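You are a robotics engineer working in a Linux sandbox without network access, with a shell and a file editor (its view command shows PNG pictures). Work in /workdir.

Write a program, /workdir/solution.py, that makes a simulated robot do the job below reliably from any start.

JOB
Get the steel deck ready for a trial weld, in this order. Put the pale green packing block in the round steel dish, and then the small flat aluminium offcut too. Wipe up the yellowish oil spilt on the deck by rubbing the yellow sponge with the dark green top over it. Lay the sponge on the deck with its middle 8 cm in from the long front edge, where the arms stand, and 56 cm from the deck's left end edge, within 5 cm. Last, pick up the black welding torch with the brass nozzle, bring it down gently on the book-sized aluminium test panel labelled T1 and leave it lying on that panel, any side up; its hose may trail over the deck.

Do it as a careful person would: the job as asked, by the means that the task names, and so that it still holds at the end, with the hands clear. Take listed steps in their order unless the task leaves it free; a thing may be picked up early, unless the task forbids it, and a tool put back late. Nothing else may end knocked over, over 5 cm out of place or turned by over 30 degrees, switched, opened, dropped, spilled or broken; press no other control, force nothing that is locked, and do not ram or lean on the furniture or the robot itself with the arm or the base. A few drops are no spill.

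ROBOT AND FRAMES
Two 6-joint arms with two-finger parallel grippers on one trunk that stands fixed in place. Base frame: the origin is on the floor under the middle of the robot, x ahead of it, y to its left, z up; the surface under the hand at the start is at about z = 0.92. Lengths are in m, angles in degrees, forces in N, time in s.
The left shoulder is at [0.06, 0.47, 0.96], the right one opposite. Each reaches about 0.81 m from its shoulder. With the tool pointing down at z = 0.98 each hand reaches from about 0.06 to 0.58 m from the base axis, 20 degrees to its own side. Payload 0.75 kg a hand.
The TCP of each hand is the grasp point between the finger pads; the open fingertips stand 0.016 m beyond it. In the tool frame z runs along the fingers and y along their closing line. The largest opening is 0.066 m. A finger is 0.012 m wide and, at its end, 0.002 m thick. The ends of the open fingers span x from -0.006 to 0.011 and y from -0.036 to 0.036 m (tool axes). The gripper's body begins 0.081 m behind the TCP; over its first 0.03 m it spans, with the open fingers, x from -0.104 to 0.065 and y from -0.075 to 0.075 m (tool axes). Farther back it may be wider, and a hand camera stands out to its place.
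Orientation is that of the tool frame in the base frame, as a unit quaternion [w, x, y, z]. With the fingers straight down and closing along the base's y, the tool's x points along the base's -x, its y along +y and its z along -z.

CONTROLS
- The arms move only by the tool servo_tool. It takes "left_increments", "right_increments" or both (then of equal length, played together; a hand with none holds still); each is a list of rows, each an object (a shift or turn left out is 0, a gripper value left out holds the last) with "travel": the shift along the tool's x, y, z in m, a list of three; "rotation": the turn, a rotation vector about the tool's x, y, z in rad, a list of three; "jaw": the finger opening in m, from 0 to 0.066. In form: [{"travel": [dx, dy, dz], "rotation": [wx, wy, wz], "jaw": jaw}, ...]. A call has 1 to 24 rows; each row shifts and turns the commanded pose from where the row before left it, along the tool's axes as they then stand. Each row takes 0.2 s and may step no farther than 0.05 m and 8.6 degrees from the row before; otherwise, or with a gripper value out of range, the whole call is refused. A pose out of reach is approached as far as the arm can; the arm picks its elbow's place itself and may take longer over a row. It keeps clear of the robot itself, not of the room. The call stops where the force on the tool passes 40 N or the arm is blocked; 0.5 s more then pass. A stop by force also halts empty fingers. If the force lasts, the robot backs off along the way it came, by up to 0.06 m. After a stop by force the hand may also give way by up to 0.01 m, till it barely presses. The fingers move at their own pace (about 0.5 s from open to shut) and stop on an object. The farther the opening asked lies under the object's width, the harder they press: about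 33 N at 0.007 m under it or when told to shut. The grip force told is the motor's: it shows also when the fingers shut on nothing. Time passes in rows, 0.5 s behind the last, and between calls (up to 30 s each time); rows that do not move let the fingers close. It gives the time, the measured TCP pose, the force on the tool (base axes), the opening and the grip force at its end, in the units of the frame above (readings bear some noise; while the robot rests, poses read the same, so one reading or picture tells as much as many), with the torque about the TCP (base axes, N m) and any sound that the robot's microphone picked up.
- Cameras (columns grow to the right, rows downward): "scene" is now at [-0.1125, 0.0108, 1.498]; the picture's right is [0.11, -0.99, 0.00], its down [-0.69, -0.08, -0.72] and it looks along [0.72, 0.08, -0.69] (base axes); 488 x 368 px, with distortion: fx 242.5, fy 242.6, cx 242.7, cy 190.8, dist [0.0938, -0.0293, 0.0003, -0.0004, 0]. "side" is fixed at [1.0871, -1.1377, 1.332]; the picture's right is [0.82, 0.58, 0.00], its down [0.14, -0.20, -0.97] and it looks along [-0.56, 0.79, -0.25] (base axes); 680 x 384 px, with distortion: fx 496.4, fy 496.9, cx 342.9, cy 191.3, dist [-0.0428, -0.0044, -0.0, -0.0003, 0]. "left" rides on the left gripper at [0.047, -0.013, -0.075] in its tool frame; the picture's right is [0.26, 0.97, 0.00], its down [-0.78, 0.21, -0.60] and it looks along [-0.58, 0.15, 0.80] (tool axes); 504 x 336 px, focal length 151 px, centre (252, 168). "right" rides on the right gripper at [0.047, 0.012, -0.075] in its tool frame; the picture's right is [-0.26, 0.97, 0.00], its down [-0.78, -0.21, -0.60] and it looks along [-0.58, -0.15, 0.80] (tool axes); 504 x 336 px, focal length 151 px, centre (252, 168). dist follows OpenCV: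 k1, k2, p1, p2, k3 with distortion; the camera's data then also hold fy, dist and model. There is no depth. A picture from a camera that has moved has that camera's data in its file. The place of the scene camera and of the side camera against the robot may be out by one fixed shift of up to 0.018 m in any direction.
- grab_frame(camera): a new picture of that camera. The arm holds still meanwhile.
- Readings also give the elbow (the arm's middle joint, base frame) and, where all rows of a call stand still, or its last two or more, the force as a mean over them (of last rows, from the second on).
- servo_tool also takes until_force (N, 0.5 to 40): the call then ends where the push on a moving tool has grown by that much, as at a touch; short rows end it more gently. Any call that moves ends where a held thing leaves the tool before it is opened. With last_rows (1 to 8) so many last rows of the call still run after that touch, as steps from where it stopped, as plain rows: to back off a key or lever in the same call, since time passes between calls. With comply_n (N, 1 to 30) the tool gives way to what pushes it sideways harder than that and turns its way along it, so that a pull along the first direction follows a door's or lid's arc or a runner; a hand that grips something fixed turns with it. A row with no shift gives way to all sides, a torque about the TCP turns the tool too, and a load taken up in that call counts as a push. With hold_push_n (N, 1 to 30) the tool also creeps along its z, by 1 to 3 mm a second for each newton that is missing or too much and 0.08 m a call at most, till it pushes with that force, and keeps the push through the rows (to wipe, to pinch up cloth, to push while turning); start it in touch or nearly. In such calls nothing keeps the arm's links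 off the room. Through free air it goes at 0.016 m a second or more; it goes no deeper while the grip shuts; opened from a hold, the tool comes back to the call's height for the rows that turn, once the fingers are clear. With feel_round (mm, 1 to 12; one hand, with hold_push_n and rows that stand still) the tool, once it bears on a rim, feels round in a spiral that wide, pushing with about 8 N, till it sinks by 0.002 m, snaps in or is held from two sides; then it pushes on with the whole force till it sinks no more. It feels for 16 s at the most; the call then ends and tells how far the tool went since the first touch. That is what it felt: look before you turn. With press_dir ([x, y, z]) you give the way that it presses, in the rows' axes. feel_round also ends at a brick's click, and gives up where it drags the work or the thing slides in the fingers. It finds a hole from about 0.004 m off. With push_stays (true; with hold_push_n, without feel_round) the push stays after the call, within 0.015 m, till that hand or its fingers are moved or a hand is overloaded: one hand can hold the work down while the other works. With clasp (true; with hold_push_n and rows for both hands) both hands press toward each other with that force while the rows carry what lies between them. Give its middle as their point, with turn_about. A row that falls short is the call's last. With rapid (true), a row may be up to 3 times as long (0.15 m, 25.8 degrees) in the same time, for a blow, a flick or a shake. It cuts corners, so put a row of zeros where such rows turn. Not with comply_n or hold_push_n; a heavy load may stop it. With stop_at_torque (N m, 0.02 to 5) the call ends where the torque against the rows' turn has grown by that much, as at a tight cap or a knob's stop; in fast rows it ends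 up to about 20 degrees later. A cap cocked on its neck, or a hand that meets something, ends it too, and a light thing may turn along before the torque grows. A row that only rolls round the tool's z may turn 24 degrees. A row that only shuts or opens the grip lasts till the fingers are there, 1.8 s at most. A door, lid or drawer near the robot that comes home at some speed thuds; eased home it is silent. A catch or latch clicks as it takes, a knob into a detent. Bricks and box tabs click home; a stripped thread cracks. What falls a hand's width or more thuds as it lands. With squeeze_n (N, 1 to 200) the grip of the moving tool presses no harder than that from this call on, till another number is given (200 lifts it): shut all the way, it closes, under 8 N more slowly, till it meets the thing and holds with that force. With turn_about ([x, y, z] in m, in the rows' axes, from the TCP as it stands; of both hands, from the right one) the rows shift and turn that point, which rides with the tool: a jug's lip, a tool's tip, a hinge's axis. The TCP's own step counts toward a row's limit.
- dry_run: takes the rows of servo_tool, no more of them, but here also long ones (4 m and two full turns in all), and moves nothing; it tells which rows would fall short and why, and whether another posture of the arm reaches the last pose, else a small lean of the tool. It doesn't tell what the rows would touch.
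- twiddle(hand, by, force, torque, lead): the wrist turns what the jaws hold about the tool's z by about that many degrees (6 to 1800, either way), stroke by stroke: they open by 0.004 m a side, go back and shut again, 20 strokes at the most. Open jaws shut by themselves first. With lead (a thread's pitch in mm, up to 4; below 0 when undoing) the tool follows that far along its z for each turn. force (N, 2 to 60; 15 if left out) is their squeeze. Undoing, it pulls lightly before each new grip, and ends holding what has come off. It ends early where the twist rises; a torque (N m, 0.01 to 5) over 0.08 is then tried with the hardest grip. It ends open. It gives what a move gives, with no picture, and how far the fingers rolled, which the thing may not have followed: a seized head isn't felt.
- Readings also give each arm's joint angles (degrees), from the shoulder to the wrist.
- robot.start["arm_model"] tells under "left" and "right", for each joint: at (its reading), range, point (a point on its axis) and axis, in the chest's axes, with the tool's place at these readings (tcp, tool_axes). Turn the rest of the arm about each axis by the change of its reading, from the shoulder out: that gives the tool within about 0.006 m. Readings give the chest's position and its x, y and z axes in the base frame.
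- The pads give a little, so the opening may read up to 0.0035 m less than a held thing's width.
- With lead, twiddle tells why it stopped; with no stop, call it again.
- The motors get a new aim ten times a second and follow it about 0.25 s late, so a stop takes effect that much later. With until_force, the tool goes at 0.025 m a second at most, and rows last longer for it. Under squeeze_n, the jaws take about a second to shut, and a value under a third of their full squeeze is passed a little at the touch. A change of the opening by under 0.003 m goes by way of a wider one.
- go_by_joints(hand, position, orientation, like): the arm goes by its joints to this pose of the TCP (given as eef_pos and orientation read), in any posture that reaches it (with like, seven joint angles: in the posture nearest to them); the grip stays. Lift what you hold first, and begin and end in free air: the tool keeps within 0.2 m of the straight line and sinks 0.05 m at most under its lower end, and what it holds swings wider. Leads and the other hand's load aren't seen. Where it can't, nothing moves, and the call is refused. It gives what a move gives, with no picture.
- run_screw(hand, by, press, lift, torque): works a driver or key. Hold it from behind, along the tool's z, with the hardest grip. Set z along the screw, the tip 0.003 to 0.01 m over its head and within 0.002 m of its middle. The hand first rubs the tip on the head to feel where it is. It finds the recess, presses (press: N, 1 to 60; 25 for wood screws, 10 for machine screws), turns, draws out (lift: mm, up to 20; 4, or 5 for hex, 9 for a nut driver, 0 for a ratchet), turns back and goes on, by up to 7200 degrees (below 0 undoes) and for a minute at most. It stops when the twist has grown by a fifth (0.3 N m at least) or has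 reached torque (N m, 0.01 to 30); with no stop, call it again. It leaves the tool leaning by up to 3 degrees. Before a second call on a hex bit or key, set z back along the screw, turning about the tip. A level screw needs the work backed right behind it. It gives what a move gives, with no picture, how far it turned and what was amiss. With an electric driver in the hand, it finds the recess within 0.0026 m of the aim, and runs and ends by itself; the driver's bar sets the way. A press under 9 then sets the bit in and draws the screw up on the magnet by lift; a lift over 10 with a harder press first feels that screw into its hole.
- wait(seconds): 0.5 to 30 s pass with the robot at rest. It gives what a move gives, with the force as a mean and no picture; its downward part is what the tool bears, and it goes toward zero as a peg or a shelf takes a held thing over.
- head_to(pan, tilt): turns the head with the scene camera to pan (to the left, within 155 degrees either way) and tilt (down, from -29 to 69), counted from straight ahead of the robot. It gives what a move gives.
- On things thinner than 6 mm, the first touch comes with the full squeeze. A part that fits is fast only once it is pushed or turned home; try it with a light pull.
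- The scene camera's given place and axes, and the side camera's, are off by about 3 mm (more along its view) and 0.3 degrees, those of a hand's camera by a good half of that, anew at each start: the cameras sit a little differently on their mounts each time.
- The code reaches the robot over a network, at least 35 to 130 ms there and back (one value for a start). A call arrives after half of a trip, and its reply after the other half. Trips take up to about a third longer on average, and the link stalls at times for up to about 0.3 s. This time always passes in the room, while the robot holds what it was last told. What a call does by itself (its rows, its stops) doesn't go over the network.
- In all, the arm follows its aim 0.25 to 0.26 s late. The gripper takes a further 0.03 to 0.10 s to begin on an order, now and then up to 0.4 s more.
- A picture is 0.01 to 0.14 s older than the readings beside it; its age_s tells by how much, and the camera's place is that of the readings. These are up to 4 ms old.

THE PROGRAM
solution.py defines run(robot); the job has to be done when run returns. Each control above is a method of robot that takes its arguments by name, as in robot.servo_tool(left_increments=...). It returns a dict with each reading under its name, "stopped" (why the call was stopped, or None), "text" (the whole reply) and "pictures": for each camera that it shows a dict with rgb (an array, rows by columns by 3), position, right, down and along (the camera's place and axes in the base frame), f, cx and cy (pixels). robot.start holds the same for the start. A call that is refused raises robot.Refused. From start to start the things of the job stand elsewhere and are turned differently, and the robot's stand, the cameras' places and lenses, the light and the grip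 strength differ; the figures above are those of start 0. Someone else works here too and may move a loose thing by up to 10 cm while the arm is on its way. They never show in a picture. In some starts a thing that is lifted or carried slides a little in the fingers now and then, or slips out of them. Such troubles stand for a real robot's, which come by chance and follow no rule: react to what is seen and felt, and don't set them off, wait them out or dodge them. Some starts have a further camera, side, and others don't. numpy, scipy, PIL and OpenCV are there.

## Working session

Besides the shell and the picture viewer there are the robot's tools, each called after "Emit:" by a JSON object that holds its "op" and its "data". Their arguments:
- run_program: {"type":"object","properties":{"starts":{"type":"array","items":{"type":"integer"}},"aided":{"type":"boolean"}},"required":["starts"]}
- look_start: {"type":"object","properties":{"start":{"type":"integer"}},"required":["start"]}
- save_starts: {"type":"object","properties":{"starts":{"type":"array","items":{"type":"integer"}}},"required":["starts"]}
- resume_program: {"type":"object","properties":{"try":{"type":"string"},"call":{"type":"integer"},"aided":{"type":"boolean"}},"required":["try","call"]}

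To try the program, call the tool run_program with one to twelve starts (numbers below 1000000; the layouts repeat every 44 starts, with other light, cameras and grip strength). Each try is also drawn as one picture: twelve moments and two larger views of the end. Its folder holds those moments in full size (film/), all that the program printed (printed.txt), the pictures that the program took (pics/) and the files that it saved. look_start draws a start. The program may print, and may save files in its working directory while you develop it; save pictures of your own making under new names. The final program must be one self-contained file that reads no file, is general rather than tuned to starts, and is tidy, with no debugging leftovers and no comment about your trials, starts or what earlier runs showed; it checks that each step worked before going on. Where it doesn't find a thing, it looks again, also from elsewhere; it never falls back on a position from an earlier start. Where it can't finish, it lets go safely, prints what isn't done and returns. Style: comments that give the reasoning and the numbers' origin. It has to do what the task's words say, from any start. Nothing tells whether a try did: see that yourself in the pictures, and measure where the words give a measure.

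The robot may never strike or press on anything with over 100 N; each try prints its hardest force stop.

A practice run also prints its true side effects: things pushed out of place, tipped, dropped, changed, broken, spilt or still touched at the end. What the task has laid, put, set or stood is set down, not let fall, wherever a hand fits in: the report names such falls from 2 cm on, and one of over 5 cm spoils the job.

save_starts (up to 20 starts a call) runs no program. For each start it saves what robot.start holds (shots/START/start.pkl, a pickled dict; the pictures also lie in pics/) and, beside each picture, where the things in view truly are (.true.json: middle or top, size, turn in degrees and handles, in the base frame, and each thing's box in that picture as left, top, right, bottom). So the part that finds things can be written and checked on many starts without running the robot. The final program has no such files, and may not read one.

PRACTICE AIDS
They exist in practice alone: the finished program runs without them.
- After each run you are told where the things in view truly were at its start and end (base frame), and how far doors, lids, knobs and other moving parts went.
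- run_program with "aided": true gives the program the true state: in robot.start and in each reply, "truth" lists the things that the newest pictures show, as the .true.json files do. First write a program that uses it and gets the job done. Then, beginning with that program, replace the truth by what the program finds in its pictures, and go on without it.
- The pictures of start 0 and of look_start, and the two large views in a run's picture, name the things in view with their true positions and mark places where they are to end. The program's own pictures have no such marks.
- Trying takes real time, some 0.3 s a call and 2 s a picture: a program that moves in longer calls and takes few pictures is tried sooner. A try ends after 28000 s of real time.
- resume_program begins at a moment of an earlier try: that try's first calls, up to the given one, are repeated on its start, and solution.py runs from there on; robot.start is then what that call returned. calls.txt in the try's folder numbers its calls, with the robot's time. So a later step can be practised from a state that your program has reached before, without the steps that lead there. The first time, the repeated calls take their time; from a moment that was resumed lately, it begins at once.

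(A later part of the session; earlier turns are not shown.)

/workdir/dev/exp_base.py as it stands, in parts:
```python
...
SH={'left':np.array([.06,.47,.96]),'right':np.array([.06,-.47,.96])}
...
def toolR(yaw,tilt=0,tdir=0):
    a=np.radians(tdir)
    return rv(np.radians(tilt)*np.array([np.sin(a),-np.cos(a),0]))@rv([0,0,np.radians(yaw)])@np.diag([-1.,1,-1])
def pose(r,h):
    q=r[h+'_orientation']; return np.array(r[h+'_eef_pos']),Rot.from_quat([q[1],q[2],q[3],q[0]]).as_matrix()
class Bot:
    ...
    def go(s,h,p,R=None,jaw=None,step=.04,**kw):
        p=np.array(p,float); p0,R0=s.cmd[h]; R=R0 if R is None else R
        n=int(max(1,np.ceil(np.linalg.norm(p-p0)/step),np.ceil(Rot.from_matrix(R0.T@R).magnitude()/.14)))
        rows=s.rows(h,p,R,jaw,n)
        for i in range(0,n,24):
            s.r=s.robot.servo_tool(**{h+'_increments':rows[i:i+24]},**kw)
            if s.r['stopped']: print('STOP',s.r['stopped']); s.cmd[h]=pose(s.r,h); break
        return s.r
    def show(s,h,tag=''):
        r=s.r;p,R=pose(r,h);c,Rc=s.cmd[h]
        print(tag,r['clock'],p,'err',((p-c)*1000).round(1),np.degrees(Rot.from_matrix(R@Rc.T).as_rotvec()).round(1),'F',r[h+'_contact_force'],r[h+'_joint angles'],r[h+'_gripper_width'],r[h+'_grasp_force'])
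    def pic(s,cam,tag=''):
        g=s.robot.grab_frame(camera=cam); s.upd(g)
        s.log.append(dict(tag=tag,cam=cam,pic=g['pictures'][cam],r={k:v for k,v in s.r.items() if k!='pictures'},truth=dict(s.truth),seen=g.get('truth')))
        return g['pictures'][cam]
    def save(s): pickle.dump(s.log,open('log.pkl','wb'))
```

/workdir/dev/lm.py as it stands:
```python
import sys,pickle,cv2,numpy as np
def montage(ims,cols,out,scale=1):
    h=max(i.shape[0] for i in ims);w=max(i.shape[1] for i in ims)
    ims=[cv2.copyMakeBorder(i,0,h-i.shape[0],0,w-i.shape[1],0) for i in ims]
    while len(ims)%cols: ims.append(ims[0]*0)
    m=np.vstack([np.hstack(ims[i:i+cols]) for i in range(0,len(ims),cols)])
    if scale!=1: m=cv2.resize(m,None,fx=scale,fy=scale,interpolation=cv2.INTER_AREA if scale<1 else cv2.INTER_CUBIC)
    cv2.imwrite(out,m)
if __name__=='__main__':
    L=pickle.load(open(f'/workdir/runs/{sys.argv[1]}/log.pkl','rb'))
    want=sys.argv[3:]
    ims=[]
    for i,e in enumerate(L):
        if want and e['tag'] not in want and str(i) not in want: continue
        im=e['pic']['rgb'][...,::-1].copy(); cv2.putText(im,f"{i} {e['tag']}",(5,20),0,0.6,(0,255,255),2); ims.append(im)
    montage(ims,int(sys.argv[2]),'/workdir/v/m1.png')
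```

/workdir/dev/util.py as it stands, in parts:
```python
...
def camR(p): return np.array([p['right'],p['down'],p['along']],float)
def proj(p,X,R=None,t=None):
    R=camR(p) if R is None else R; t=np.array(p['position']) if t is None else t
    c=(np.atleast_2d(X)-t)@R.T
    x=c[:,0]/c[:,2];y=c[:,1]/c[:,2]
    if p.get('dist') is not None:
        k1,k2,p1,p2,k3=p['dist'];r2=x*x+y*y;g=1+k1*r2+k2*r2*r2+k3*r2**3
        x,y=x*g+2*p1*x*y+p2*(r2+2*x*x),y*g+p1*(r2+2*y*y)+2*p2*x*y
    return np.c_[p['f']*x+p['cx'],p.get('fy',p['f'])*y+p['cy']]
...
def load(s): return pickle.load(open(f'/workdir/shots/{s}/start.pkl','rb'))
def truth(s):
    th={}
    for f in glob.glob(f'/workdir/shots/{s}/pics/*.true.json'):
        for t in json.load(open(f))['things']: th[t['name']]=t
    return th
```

View /workdir/v/m1.png

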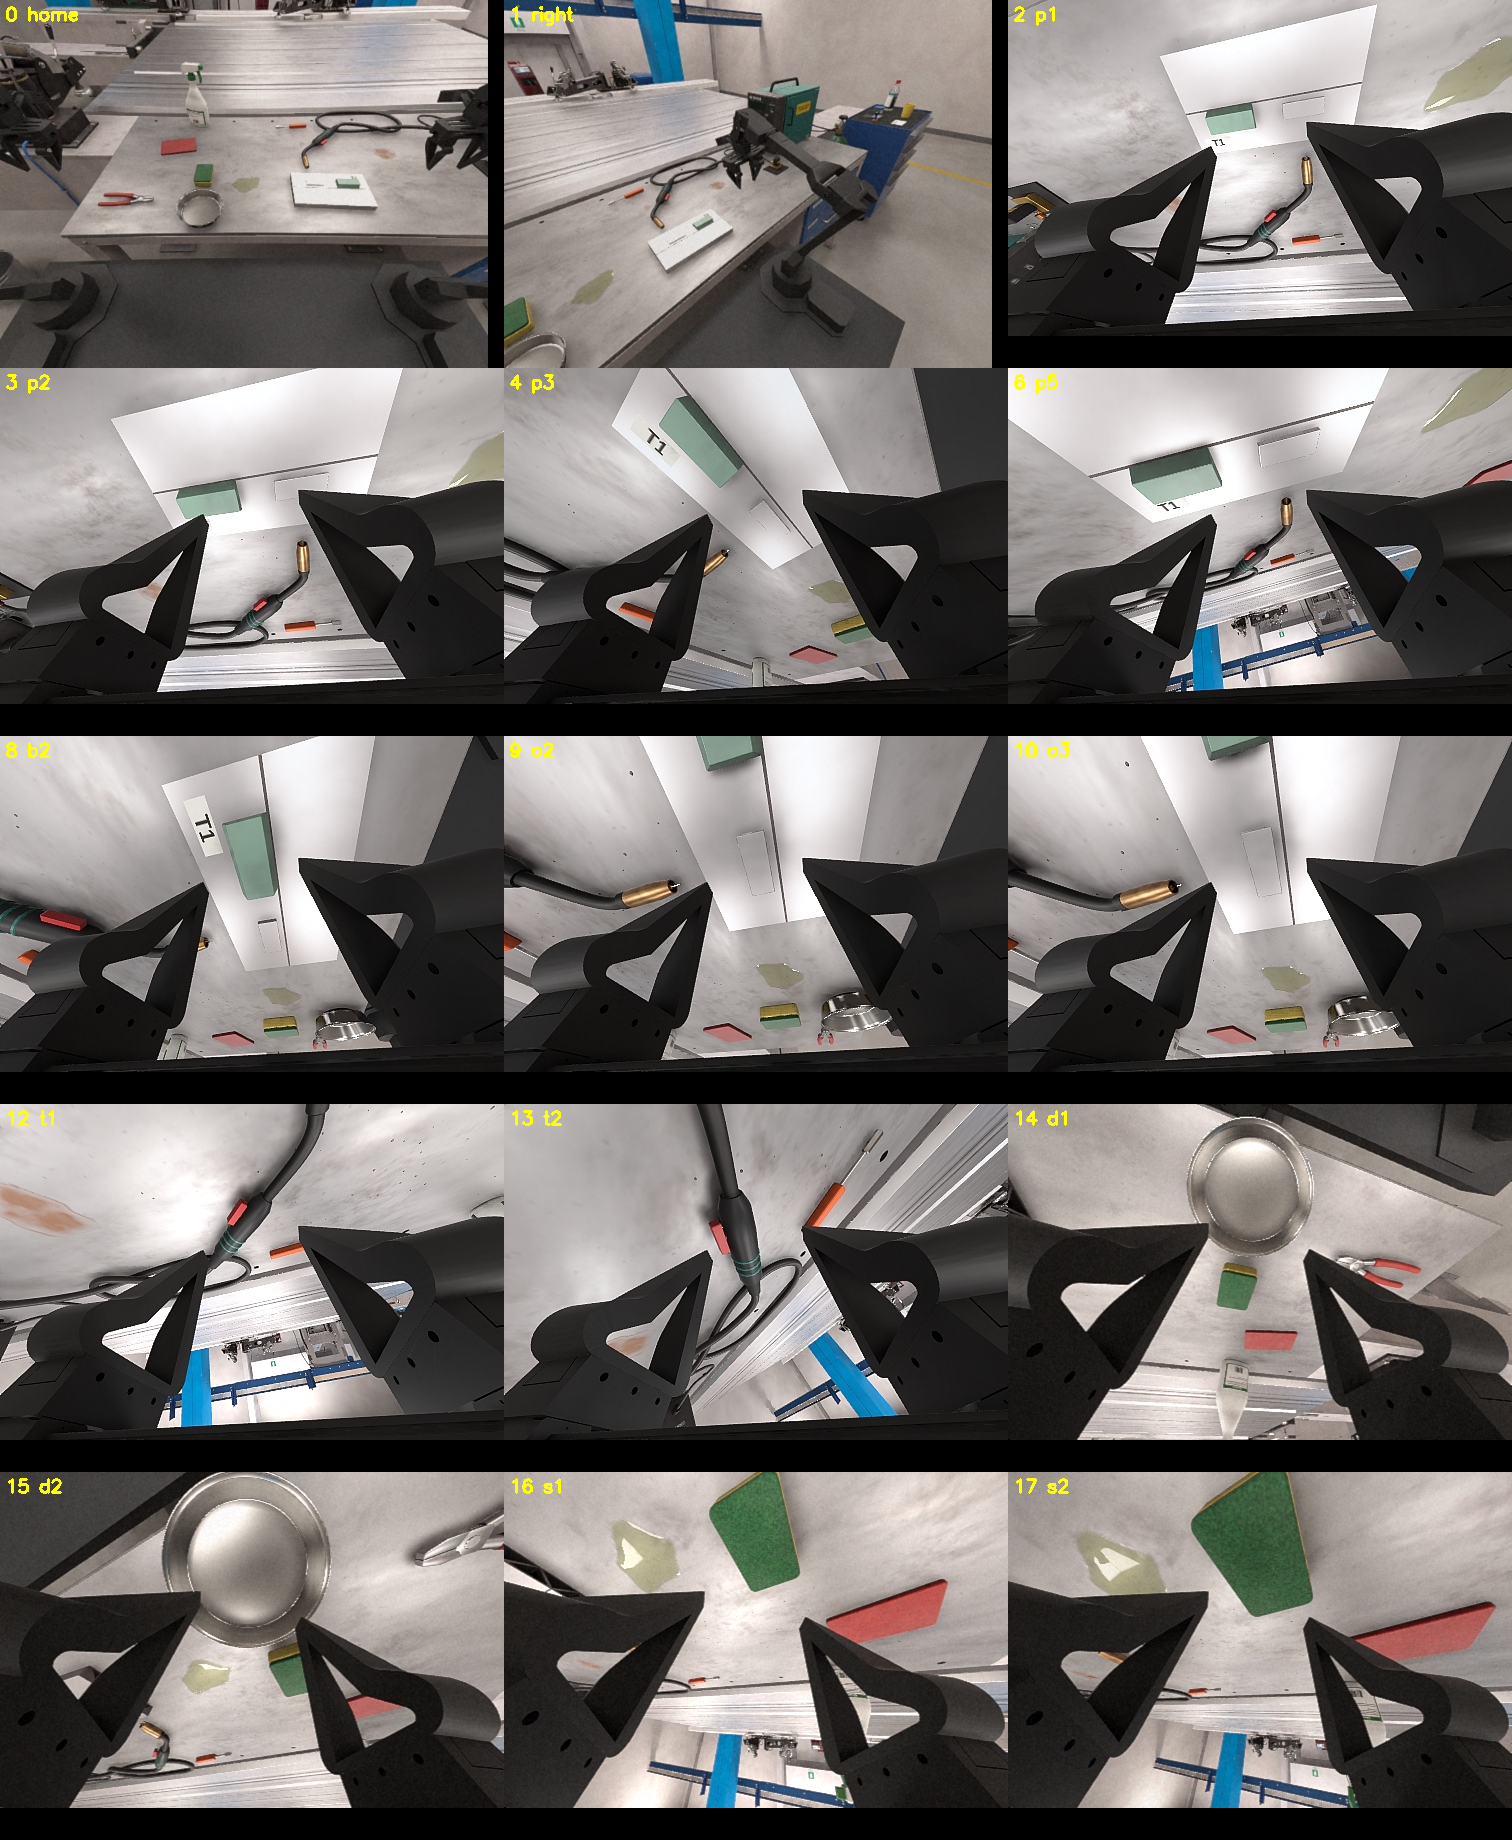

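```bash
cd /workdir/dev; cat > gt.py <<'E'
from util import *
from scipy.optimize import least_squares,minimize
from scipy.ndimage import map_coordinates
def rect(c,yaw,a,b,z):
    t=np.radians(yaw);u=np.array([np.cos(t),np.sin(t),0]);v=np.array([-u[1],u[0],0]);c=np.array([c[0],c[1],z])
    P=[c+u*i*a/2+v*j*b/2 for i,j in[(-1,-1),(1,-1),(1,1),(-1,1)]]
    return [(P[i],P[(i+1)%4]) for i in range(4)]
def circ(c,r,z,n=24):
    P=[np.array([c[0]+r*np.cos(a),c[1]+r*np.sin(a),z]) for a in np.arange(n)*2*np.pi/n]
    return [(P[i],P[(i+1)%n]) for i in range(n)]
def world_edges(T):
    E={}
    dk=np.array(T['steel deck']['top'])
    E['deck']=[(dk+[-.36,-.75,0],dk+[-.36,.75,0]),(dk+[-.36,.75,0],dk+[.36,.75,0])]
    p=T['aluminium test panel'];yaw=p['yaw']
    t=np.radians(yaw);u=np.array([np.cos(t),np.sin(t),0]);c=np.array(p['centre']);c[2]=.942
    E['panel']=rect(c,yaw,.26,.15,.942)+[(c-u*.13,c+u*.13)]
    b=T['packing block'];E['block']=rect(b['centre'],b['yaw'],.072,.04,.942)
    b=T['aluminium offcut'];E['offcut']=rect(b['centre'],b['yaw'],.06,.024,.948)
    E['dish']=circ(T['steel parts dish']['centre'],.074,.962)
    s=np.array(T['sponge']['corners']);d=s[1]-s[0];e=s[2]-s[1]
    if np.linalg.norm(d[:2])<np.linalg.norm(e[:2]): d=e
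    E['sponge']=rect(T['sponge']['centre'],np.degrees(np.arctan2(d[1],d[0])),.09,.06,.952)
    E['pad']=rect(dk+[.09,.49,0],-78,.15,.1,.929)
    return E
def samples(E,ds=.004):
    P=[];D=[]
    for segs in E.values():
        for a,b in segs:
            n=max(1,int(np.linalg.norm(b-a)/ds));P+=[a+(b-a)*(i+.5)/n for i in range(n)];D+=[(b-a)/np.linalg.norm(b-a)]*n
    return np.array(P),np.array(D)
def draw(p,P,R=None,t=None,sc=2):
    im=cv2.resize(p['rgb'][...,::-1],None,fx=sc,fy=sc,interpolation=cv2.INTER_CUBIC)
    R_=camR(p) if R is None else R;t_=p['position'] if t is None else t
    ok=((P-t_)@R_[2])>.02
    for u,v in proj(p,P[ok],R,t):
        if abs(u)<2000 and abs(v)<2000: cv2.circle(im,(int(u*sc*8),int(v*sc*8)),8,(0,0,255),-1,cv2.LINE_AA,3)
    return im
def tpose(r,h):
    q=r[h+'_orientation']; return np.array(r[h+'_eef_pos']),Rot.from_quat([q[1],q[2],q[3],q[0]]).as_matrix()
def corrected(p,x,piv):
    Q=Rot.from_rotvec(x[:3]).as_matrix()
    return camR(p)@Q.T, piv+Q@(np.array(p['position'])-piv)+x[3:]
def fitcam(p,P,D,piv,x0=None):
    g=np.log(p['rgb'].astype(np.float32)+20)
    dark=cv2.dilate((cv2.GaussianBlur(p['rgb'].max(2),(0,0),1)<62).astype(np.uint8),np.ones((7,7)))
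    from finger import fmask
    dark=fmask(p)
    H,W=dark.shape
    def field(s):
        b=cv2.GaussianBlur(g,(0,0),s);gx=cv2.Sobel(b,-1,1,0)/8*s;gy=cv2.Sobel(b,-1,0,1)/8*s
        return (gx*gx).mean(2),(gx*gy).mean(2),(gy*gy).mean(2)
    def score(x,F,k):
        R,t=corrected(p,x,piv);ok=((P-t)@R[2])>.03
        uv=proj(p,P[ok],R,t);d=proj(p,P[ok]+D[ok]*.004,R,t)-uv;L=np.linalg.norm(d,axis=1);d/=L[:,None]
        ok=(uv[:,0]>2)&(uv[:,0]<W-3)&(uv[:,1]>2)&(uv[:,1]<H-3);uv,d,L=uv[ok],d[ok],L[ok]
        c=[uv[:,1]-.5,uv[:,0]-.5];m=1-map_coordinates(dark,c,order=0)
        a,b,e=[map_coordinates(f,c,order=1) for f in F]
        n=a*d[:,1]**2-2*b*d[:,0]*d[:,1]+e*d[:,0]**2;tt=a+e-n
        v=np.sqrt(np.maximum(n,0));v=v/(v+k+2*np.sqrt(np.maximum(tt,0)))
        return -(v*m*np.minimum(L,3)).sum()
    sc=np.array([.02]*3+[.004]*3)
    F=field(3.);rng=np.random.default_rng(0)
    c=[np.r_[rng.normal(0,.04,3),rng.normal(0,.005,3)] for _ in range(1500)] if x0 is None else [x0+rng.normal(0,.4,6)*sc for _ in range(200)]
    c.sort(key=lambda x:score(x,F,.02));res=[]
    F2=field(1.5);F3=field(.8)
    for x in c[:5]:
        for f,k,st in[(F,.02,1),(F2,.02,.4),(F3,.03,.15)]:
            o=minimize(lambda y:score(y*sc,f,k),x/sc,method='Nelder-Mead',options=dict(initial_simplex=np.vstack([x/sc,x/sc+st*np.eye(6)]),xatol=.02,fatol=.05,maxfev=500));x=o.x*sc
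        res.append((o.fun,x))
    res.sort(key=lambda a:a[0]);return res[0][1],res[0][0]
if __name__=='__main__':
    import sys;from lm import montage
    for run in sys.argv[1:]:
        L=pickle.load(open(f'/workdir/runs/{run}/log.pkl','rb'));ims=[]
        for e in L:
            if e['cam']=='scene' or e['tag'][0]=='t': continue
            P,D=samples(world_edges(e['truth']));p=e['pic'];tp,tR=tpose(e['r'],e['cam'])
            x,f=fitcam(p,P,D,tp)
            print(run,e['tag'],'rot world',np.degrees(x[:3]).round(1),'tool',np.degrees(tR.T@x[:3]).round(1),'shift',(x[3:]*1000).round(1),round(f),e['r'][e['cam']+'_joint angles'],flush=True)
            ims.append(draw(p,P,*corrected(p,x,tp),sc=1))
        montage(ims[:12],3,f'/workdir/v/gt_{run}.png')
E
cat > finger.py <<'E'
import cv2,numpy as np
def fmask(p):
    v=cv2.GaussianBlur(p['rgb'].max(2),(0,0),1)
    m=cv2.morphologyEx((v<80).astype(np.uint8),cv2.MORPH_OPEN,np.ones((5,5)))
    n,l=cv2.connectedComponents(m);keep=np.unique(l[-30:]);m=np.isin(l,keep[keep>0]).astype(np.uint8)
    m[:100]=0
    return cv2.dilate(m,np.ones((13,13)))
E
time (python3 gt.py 005_start19 > /tmp/a & python3 gt.py 005_start4 >/tmp/b; wait); cat /tmp/a /tmp/b
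```

```text
005_start19 p1 rot world [-0.4  1.6  1.9] tool [ 0.4  1.6 -1.9] shift [ 2.2 -6.6  2.9] -531 [26.4, 1.3, 0.0, 80.4, 0.1, 98.6, 26.3]
005_start19 p2 rot world [-1.5  1.6  2.1] tool [ 1.5  1.6 -2.1] shift [ 2.2 -1.   4.3] -499 [26.7, 1.6, 0.0, 91.2, 0.1, 87.2, 26.6]
005_start19 p3 rot world [-1.5 -0.3  2.4] tool [ 1.   1.2 -2.4] shift [-2.  -3.4  2.1] -640 [26.9, 1.6, 0.0, 91.9, 0.2, 86.5, -33.0]
005_start19 p4 rot world [-1.2  4.7  2.2] tool [ 3.9  2.9 -2.2] shift [ 9.2 -0.2  4.3] -556 [26.9, 1.5, 0.0, 92.0, 0.2, 86.4, 66.5]
005_start19 p5 rot world [-0.9  0.4  2.9] tool [-0.4  0.9 -2.9] shift [-0.1 -5.4 -0. ] -494 [29.7, -15.3, 0.0, 115.8, -6.2, 51.0, 32.5]
005_start19 b1 rot world [-1.1  1.1  1.9] tool [-1.   1.2 -1.9] shift [ 1.6 -4.1  1.8] -702 [16.8, -0.4, 0.0, 94.1, 0.5, 86.0, -70.0]
005_start19 b2 rot world [0.3 4.3 2.3] tool [-4.3 -0.1 -2.2] shift [ 5.8 -6.   1.3] -604 [16.8, 0.7, 0.0, 99.5, 0.5, 79.2, -70.2]
005_start19 o2 rot world [-1.2  1.4  2.2] tool [-1.3  1.3 -2.2] shift [ 0.1 -9.6  7.6] -494 [31.2, 9.9, 0.0, 88.3, 0.2, 81.6, -55.8]
005_start19 o3 rot world [-1.2  1.8  2.2] tool [-1.7  1.3 -2.2] shift [ 0.6 -7.6  6.5] -470 [31.3, 10.7, 0.0, 89.0, 0.2, 79.7, -55.6]
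005_start19 o1 rot world [-1.2  0.8  2.1] tool [-0.7  1.3 -2.1] shift [ 1.9 -4.6  2.1] -593 [31.4, 10.7, 0.0, 81.4, 0.2, 88.7, -55.6]
005_start19 d1 rot world [ 2.2 -1.3  1.2] tool [-2.2 -1.3 -1.2] shift [ 7.   2.4 -6.4] -500 [54.2, 7.5, 0.0, 76.1, 0.3, 96.2, 54.2]
005_start19 d2 rot world [-1.9 -2.3  2.1] tool [-0.  -3.  -2.1] shift [ 1.3  7.7 -2. ] -325 [54.5, 7.9, 0.0, 85.8, 0.2, 85.2, 14.8]
005_start19 s1 rot world [ 0.9 -1.   2.1] tool [-2.  -0.2 -1.5] shift [ 3.2  0.1 -4.3] -301 [37.9, 16.2, 0.0, 70.2, 1.1, 74.2, -1.9]
005_start19 s2 rot world [ 2.1 -0.6  1.9] tool [-2.5  0.8 -1.1] shift [ 5.7 -2.2 -4.4] -278 [37.8, 17.0, 0.0, 79.5, 1.2, 62.9, -2.1]
005_start4 p1 rot world [-0.5 -2.9  0.7] tool [ 0.5 -2.9 -0.7] shift [ 3.   5.9 -3. ] -568 [23.9, -6.3, 0.0, 89.4, 0.3, 97.1, 23.9]
005_start4 p2 rot world [-0.1 -3.2  0.8] tool [ 0.1 -3.2 -0.8] shift [ 2.1  4.8 -2.2] -559 [24.1, -6.1, 0.0, 99.8, 0.3, 85.8, 24.1]
005_start4 p3 rot world [ 0.6 -1.5  0.6] tool [ 1.  -1.2 -0.6] shift [-0.  -2.3  4. ] -547 [24.1, -6.0, 0.0, 100.3, 0.2, 85.4, -35.7]
005_start4 p4 rot world [-0.8  2.7  1.4] tool [ 2.4  1.6 -1.4] shift [13.8  5.8 -1.1] -398 [24.1, -5.9, 0.0, 100.3, 0.1, 85.3, 63.8]
005_start4 p5 rot world [ 0.1 -3.5  1. ] tool [-0.7 -3.3 -1.4] shift [0.2 5.5 4. ] -577 [26.1, -23.0, 0.0, 122.2, -3.8, 51.9, 27.6]
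005_start4 b1 rot world [ 0.9 -1.2  0.5] tool [ 1.  -1.1 -0.5] shift [-0.1  5.3  4.4] -490 [33.6, -1.6, 0.0, 95.4, -0.1, 85.8, -42.9]
005_start4 b2 rot world [ 0.9 -3.   1. ] tool [ 2.7 -1.6 -1. ] shift [-0.7  8.4 -3. ] -547 [33.8, -0.5, 0.0, 101.1, -0.2, 78.7, -43.0]
005_start4 o2 rot world [ 0.  -3.2  0.8] tool [ 3.2 -0.8 -0.8] shift [ 0.6  5.6 -3.1] -670 [19.1, -12.2, 0.0, 115.3, -0.2, 77.5, -57.9]
005_start4 o3 rot world [ 0.1 -3.   0.7] tool [ 3.  -0.8 -0.7] shift [ 0.4  5.5 -2.7] -645 [18.8, -12.4, 0.0, 117.7, -0.2, 74.5, -58.1]
005_start4 o1 rot world [ 0.1 -3.   0.7] tool [ 2.9 -0.8 -0.7] shift [ 0.3  4.7 -3.5] -650 [18.7, -13.3, 0.0, 109.8, -0.2, 84.5, -58.2]
005_start4 d1 rot world [ 0.3 -1.3 -5.4] tool [-0.3 -1.4  5.4] shift [2.1 0.4 4.3] -539 [57.6, 21.2, 0.0, 57.1, -0.4, 102.3, 57.4]
005_start4 d2 rot world [-2.1 -2.7 -3. ] tool [-0.2 -3.5  2.9] shift [-1.6  3.3  1. ] -225 [57.6, 21.6, 0.0, 70.3, -0.6, 89.9, 17.8]
005_start4 s1 rot world [ 2.6 -3.1 -4.1] tool [-2.5 -0.8  5.1] shift [ 1.2 -3.9 -2.1] -293 [41.4, 25.7, 0.0, 56.3, -1.5, 79.0, 1.5]
005_start4 s2 rot world [ 4.1 -2.8 -4.3] tool [-3.2  0.5  5.7] shift [ 2.1 -5.7 -1.4] -265 [41.4, 25.8, 0.0, 67.4, -1.2, 67.3, 1.5]
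real	0m15.858s
user	0m30.898s
sys	0m0.288s
```

View /workdir/v/gt_005_start19.png

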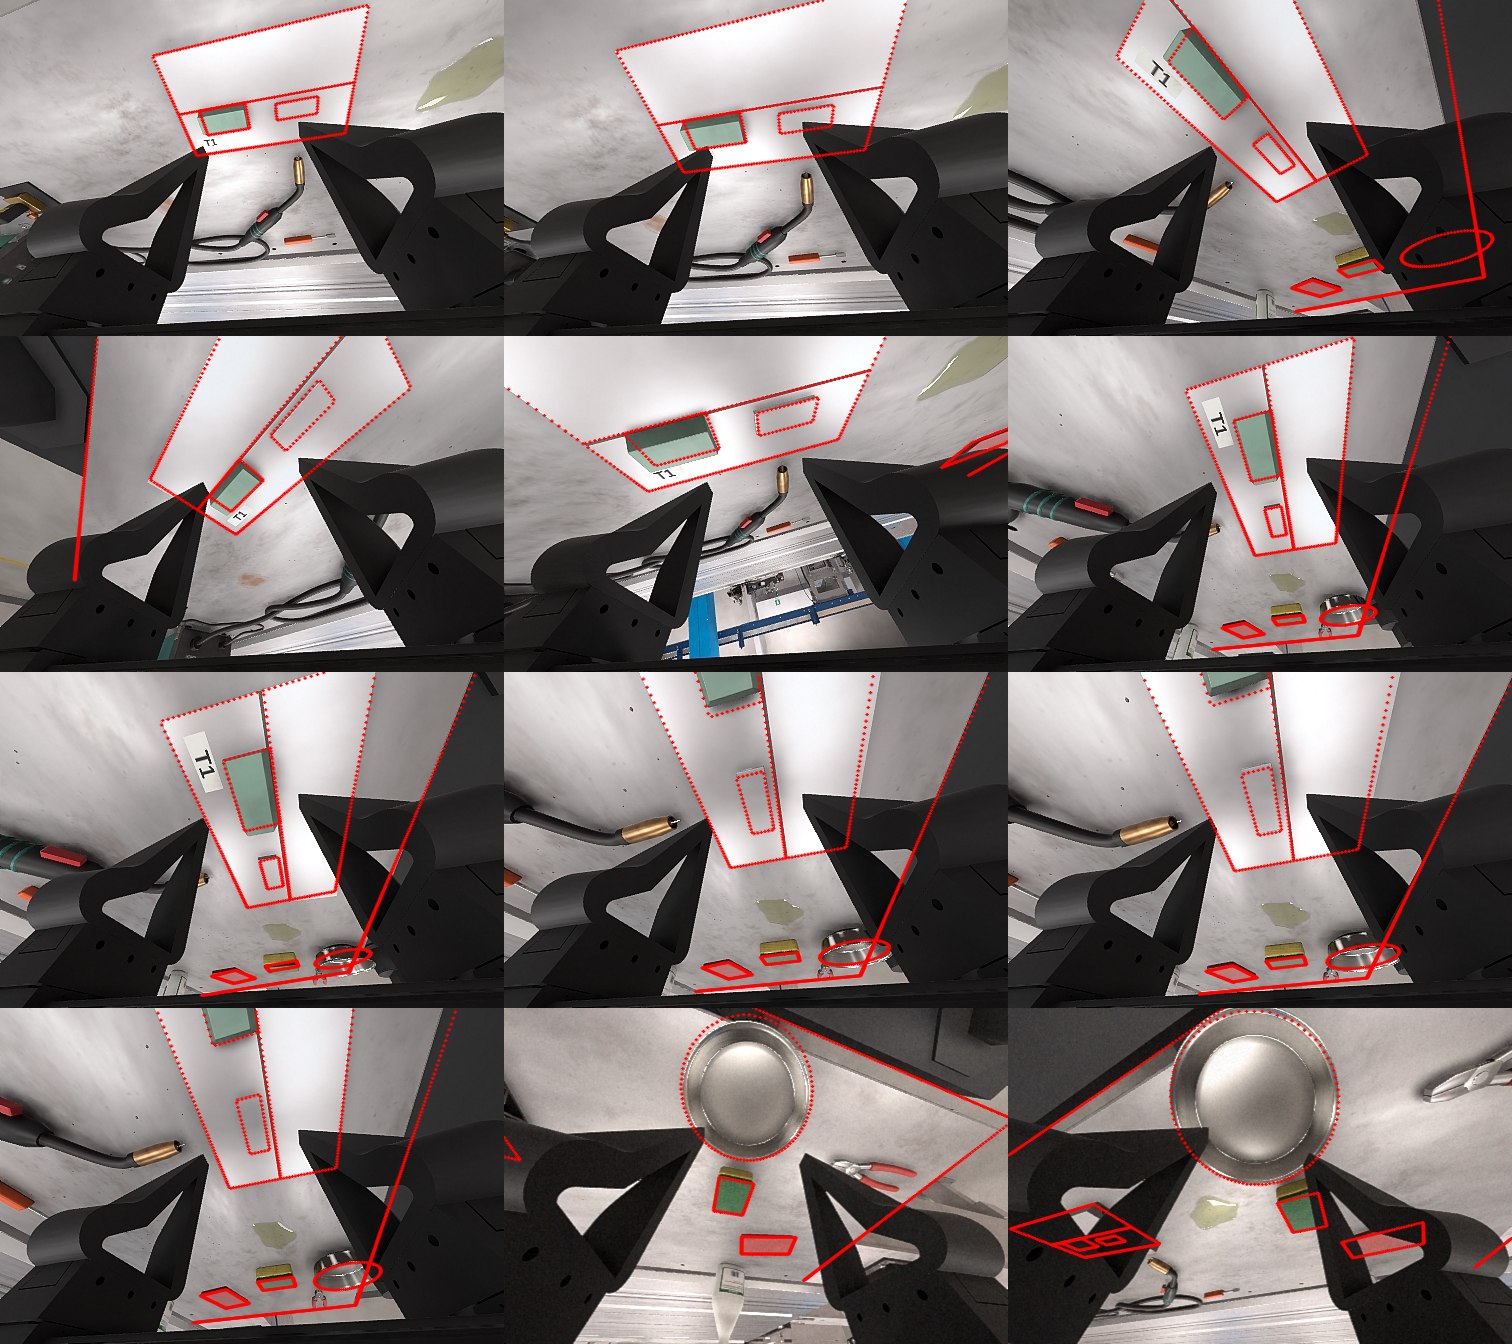

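```bash
cd /workdir; cat >> dev/exp_base.py <<'E'
def settle(b,h,p,R=None,n=3,tol=.0015,jaw=None):
    p=np.array(p,float); b.go(h,p,R,jaw)
    for i in range(n):
        e=p-pose(b.r,h)[0]
        if np.linalg.norm(e)<tol: break
        b.go(h,b.cmd[h][0]+e*.8)
def down(b,h,d,f,step=.004):
    c,R=b.cmd[h]; n=int(np.ceil(d/step))
    rows=b.rows(h,c-[0,0,d],R,None,n)
    b.r=b.robot.servo_tool(**{h+'_increments':rows},until_force=f)
    b.show(h,'down'); print('   ',b.r['stopped'], b.r['text'].split('clock')[0], [k for k in b.r if k not in b.robot.start])
    if b.r['stopped']: b.cmd[h]=(pose(b.r,h)[0],R)
def still(b,h,jaw=None,n=2,tag='still',**kw):
    c,R=b.cmd[h]; b.r=b.robot.servo_tool(**{h+'_increments':b.rows(h,c,R,jaw,n)},**kw); b.show(h,tag)
import builtins
_out=open('out.txt','w')
def print(*a,**k): builtins.print(*a,file=_out,flush=True)
E
cat > dev/e3.py <<'E'
def run(robot):
    b=Bot(robot)
    for h in SH: b.go(h,[.27,SH[h][1],1.15],toolR(0))
    b.r=robot.head_to(pan=0,tilt=48); b.pic('scene','home')
    T=dict(b.truth); h='right'
    yaw=(T['packing block']['yaw']+60)%180-60
    for k,(name,jaw) in enumerate([('packing block',.064),('aluminium offcut',.05)]):
        c=np.array(b.truth[name]['centre'])
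        b.go(h,[c[0],c[1],1.05],toolR(yaw),jaw); settle(b,h,[c[0],c[1],.995]); b.show(h,'hover'); b.pic(h,'hover')
        down(b,h,.06,5); still(b,h); b.pic(h,'touch')
        b.go(h,b.cmd[h][0]+[0,0,.002]); b.show(h,'up2')
        still(b,h,0.0,1,'shut'); b.pic(h,'shut')
        b.go(h,b.cmd[h][0]+[0,0,.05]); b.show(h,'lift'); b.pic(h,'lift'); print(b.truth[name])
        g=[.29,T['steel deck']['top'][1]+.17-.08*k]
        b.go(h,[g[0],g[1],1.0],toolR(60)); settle(b,h,[g[0],g[1],.975]); b.show(h,'over');  b.pic(h,'over'); print(b.truth[name])
        down(b,h,.06,4); still(b,h); b.pic(h,'set'); print(b.truth[name])
        still(b,h,b.r[h+'_gripper_width']+.012,2,'open')
        b.go(h,b.cmd[h][0]+[0,0,.06]); b.show(h,'lift'); b.pic(h,'left'); print(b.truth[name])
    b.go(h,[.27,-.47,1.15],toolR(0)); b.pic('scene','end')
    b.save()
E
cat dev/exp_base.py dev/e3.py > solution.py
```

```text
(no output)
```

Emit:
{"op": "run_program", "data": {"starts": [4], "aided": true}}

```text
start 4: the program ran to its end; ended at 48 s after 51 calls; force stops 0; side effects: sponge was laid on the spill, not wiped over it; picture: runs/006_start4/film.png
truly, at the start (base frame, m): packing block middle [0.354, -0.273, 0.95], turned -103.0 degrees; steel parts dish middle [0.307, 0.084, 0.941], turned 159.0 degrees; aluminium offcut middle [0.329, -0.38, 0.945], turned -103.0 degrees; sponge middle [0.475, 0.109, 0.936]; steel deck top [0.57, -0.3, 0.92], turned -90.0 degrees; welding torch middle [0.641, -0.442, 0.938], turned -90.0 degrees; aluminium test panel middle [0.36, -0.336, 0.931], turned -103.0 degrees; pliers middle [0.342, 0.299, 0.928], turned -90.0 degrees; gas nozzle middle [0.541, -0.351, 0.93], turned -90.0 degrees; torch trigger middle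 [0.663, -0.452, 0.939], slid to -0.0 (shut 0.0, open 0.005)
truly, at the end (base frame, m): packing block middle [0.285, -0.125, 0.928], turned -120.0 degrees; steel parts dish middle [0.307, 0.084, 0.941], turned 159.0 degrees; aluminium offcut middle [0.287, -0.204, 0.923], turned -119.0 degrees; sponge middle [0.475, 0.109, 0.936]; steel deck top [0.57, -0.3, 0.92], turned -90.0 degrees; welding torch middle [0.641, -0.442, 0.938], turned -90.0 degrees; aluminium test panel middle [0.361, -0.337, 0.931], turned -103.0 degrees; pliers middle [0.342, 0.299, 0.928], turned -90.0 degrees; gas nozzle middle [0.541, -0.351, 0.93], turned -90.0 degrees; torch trigger middle [0.663, -0.452, 0.939], slid to -0.0 (shut 0.0, open 0.005)
truly, parts that move: torch trigger slides from 0 (shut) to 5 (open) mm: -0 at the start, -0 to -0 on the way, -0 at the end
```

```bash
cd /workdir; d=$(ls -t runs | head -1); cut -c1-260 runs/$d/out.txt; cd dev; python3 lm.py $d 3 1 3 4 7 8 10 11 14 15
```

```text
hover 7.5 [ 0.3539 -0.2736  0.9942] err [ 0.9 -0.7  3.5] [ 0.3 -0.4 -0.1] F [2.6, 0.5, 6.6] [33.8, 0.0, 0.0, 102.8, -0.1, 76.9, -43.1] 0.0659 0.0
down 10.5 [ 0.3547 -0.2725  0.9593] err [ 1.7  0.4 28.6] [ 0.4 -0.4  0.1] F [-3.3, -0.6, -1.7] [33.8, 1.9, 0.0, 107.3, 0.0, 70.3, -43.3] 0.0659 0.0
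    stopped in row 12 (right hand): the force on the tool changed by as much as was asked; the commanded pose now lies on the row's line, as far along as the tool got  ["right joints allow a turn about the tool's z of", 'stopped in row 12 (right hand)']
still 11.4 [ 0.3534 -0.2739  0.9594] err [-1.3 -1.4  0.1] [-0.1 -0.1  0.1] F [-6.2, -5.9, -4.0] [33.8, 1.9, 0.0, 107.3, -0.2, 70.8, -43.2] 0.0659 0.1
up2 12.3 [ 0.353  -0.2741  0.9596] err [-1.7 -1.6 -1.7] [-0.2  0.   0.1] F [-7.1, -6.0, -5.6] [33.9, 1.9, 0.0, 107.2, -0.2, 71.0, -43.2] 0.0659 0.1
shut 13.4 [ 0.3524 -0.2743  0.9607] err [-2.3 -1.8 -0.6] [-0.3  0.2 -0.1] F [-9.5, -4.8, -0.6] [33.9, 1.9, 0.0, 107.1, -0.2, 71.4, -43.0] 0.037 26.2
lift 14.4 [ 0.3526 -0.274   1.0009] err [ -2.1  -1.5 -10.4] [-1.1  1.4  0.1] F [0.4, 1.1, -8.2] [33.9, 0.9, 0.0, 100.4, -0.2, 80.5, -43.1] 0.037 26.2
{'name': 'packing block', 'centre': [0.352, -0.273, 0.991], 'size': [0.072, 0.04, 0.016], 'yaw': -103.0, 'tilt': 2, 'foot_top_z': [0.982, 1.0]}
over 17.4 [ 0.2896 -0.1298  0.975 ] err [-0.6 -0.8  3. ] [ 0.1 -0.4  0. ] F [0.3, -1.6, 4.9] [56.1, 11.3, 0.0, 91.7, -0.3, 76.8, -3.8] 0.037 25.9
{'name': 'packing block', 'centre': [0.285, -0.125, 0.965], 'size': [0.072, 0.04, 0.016], 'yaw': -120.0, 'tilt': 2, 'foot_top_z': [0.956, 0.975]}
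down 20.4 [ 0.2902 -0.1291  0.9381] err [-0.  -0.1 26.1] [ 0.  -0.5 -0.1] F [-1.0, -2.8, -1.4] [56.2, 13.4, 0.0, 96.1, -0.4, 70.2, -3.7] 0.0366 25.5
    stopped in row 12 (right hand): the force on the tool changed by as much as was asked; the commanded pose now lies on the row's line, as far along as the tool got  ["right joints allow a turn about the tool's z of", 'stopped in row 12 (right hand)']
still 21.3 [ 0.2895 -0.1303  0.9383] err [-0.7 -1.2  0.2] [-0.3 -0.3  0. ] F [-1.1, -3.6, -2.0] [56.2, 13.4, 0.0, 96.1, -0.5, 70.6, -3.7] 0.0366 25.8
{'name': 'packing block', 'centre': [0.285, -0.125, 0.928], 'size': [0.072, 0.04, 0.016], 'yaw': -120.0, 'tilt': 0, 'foot_top_z': [0.92, 0.936]}
open 22.9 [ 0.2894 -0.1304  0.9383] err [-0.8 -1.3  0.2] [-0.3 -0.3  0. ] F [-1.7, -1.9, -1.9] [56.2, 13.4, 0.0, 96.1, -0.5, 70.7, -3.7] 0.0485 0.1
lift 23.9 [ 0.2895 -0.1296  0.9849] err [ -0.7  -0.5 -13.2] [-1.8  0.7 -0.1] F [1.3, 0.4, -7.6] [56.3, 12.4, 0.0, 88.4, -0.5, 81.2, -3.7] 0.0485 0.1
{'name': 'packing block', 'centre': [0.285, -0.125, 0.928], 'size': [0.072, 0.04, 0.016], 'yaw': -120.0, 'tilt': 0, 'foot_top_z': [0.92, 0.936]}
hover 28.4 [ 0.3296 -0.3801  0.9945] err [-1.1  0.4  6.1] [ 0.3 -0.5 -0.1] F [-0.1, 1.0, 6.0] [18.4, -13.0, 0.0, 116.8, 0.0, 75.6, -58.6] 0.05 0.1
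down 31.3 [ 0.3303 -0.3801  0.9592] err [-0.4  0.4 30.8] [ 0.6 -0.7 -0.1] F [-1.5, 0.3, -1.8] [18.2, -10.9, 0.0, 121.8, 0.2, 68.3, -58.8] 0.0496 0.1
    stopped in row 11 (right hand): the force on the tool changed by as much as was asked; the commanded pose now lies on the row's line, as far along as the tool got  ["right joints allow a turn about the tool's z of", 'stopped in row 11 (right hand)']
still 32.2 [ 0.3283 -0.3815  0.9594] err [-2.  -1.4  0.2] [ 0.2 -0.1 -0.1] F [-5.9, -1.2, -2.6] [18.1, -10.9, 0.0, 121.8, 0.2, 69.0, -58.8] 0.05 0.1
up2 33.0 [ 0.3271 -0.3818  0.9593] err [-3.2 -1.7 -1.9] [ 0.2  0.3 -0.1] F [-6.2, -3.0, -5.0] [18.1, -10.9, 0.0, 121.7, 0.2, 69.4, -58.8] 0.05 0.1
shut 34.5 [ 0.3275 -0.3814  0.9602] err [-2.8 -1.3 -1. ] [ 0.1  0.2 -0.2] F [-4.0, -0.4, 0.6] [18.2, -10.9, 0.0, 121.6, 0.2, 69.5, -58.7] 0.0229 25.7
lift 35.5 [ 0.3284 -0.3816  1.003 ] err [-1.9 -1.5 -8.2] [-0.2  1.2 -0.2] F [0.7, -0.2, -7.4] [18.2, -12.5, 0.0, 114.6, 0.2, 79.1, -58.8] 0.0229 25.7
{'name': 'aluminium offcut', 'centre': [0.329, -0.38, 0.989], 'size': [0.06, 0.024, 0.006], 'yaw': -103.0, 'tilt': 1, 'foot_top_z': [0.985, 0.993]}
over 38.6 [ 0.2905 -0.2104  0.9758] err [ 0.8 -1.3  3.9] [ 0.2 -0.4  0.1] F [1.6, 0.6, 6.1] [48.5, -0.3, 0.0, 106.7, -0.2, 73.2, -11.5] 0.0229 26.0
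{'name': 'aluminium offcut', 'centre': [0.289, -0.203, 0.962], 'size': [0.06, 0.024, 0.006], 'yaw': -120.0, 'tilt': 3, 'foot_top_z': [0.957, 0.966]}
down 41.8 [ 0.2905 -0.2093  0.937 ] err [ 0.8 -0.2 25.1] [ 0.3 -0.6  0.1] F [1.1, 0.5, -1.0] [48.7, 2.2, 0.0, 111.6, -0.2, 65.6, -11.4] 0.0229 25.9
    stopped in row 12 (right hand): the force on the tool changed by as much as was asked; the commanded pose now lies on the row's line, as far along as the tool got  ["right joints allow a turn about the tool's z of", 'stopped in row 12 (right hand)']
still 42.7 [ 0.2886 -0.2115  0.9373] err [-1.9 -2.2  0.3] [-0.3 -0.   0.1] F [-5.3, -5.4, -3.4] [48.7, 2.2, 0.0, 111.5, -0.3, 66.6, -11.4] 0.0229 25.7
{'name': 'aluminium offcut', 'centre': [0.287, -0.204, 0.923], 'size': [0.06, 0.024, 0.006], 'yaw': -119.0, 'tilt': 1, 'foot_top_z': [0.92, 0.927]}
open 44.3 [ 0.2881 -0.2112  0.9374] err [-2.4 -1.9  0.4] [-0.2  0.1  0.1] F [1.2, 2.7, 2.3] [48.7, 2.2, 0.0, 111.4, -0.1, 66.6, -11.5] 0.0352 0.0
lift 45.3 [ 0.2883 -0.2115  0.9873] err [-2.2 -2.2 -9.7] [-1.5  0.7  0.2] F [1.5, 0.2, -8.0] [48.8, 0.0, 0.0, 104.1, -0.4, 77.5, -11.3] 0.0352 0.1
{'name': 'aluminium offcut', 'centre': [0.287, -0.204, 0.923], 'size': [0.06, 0.024, 0.006], 'yaw': -119.0, 'tilt': 0, 'foot_top_z': [0.92, 0.926]}
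```

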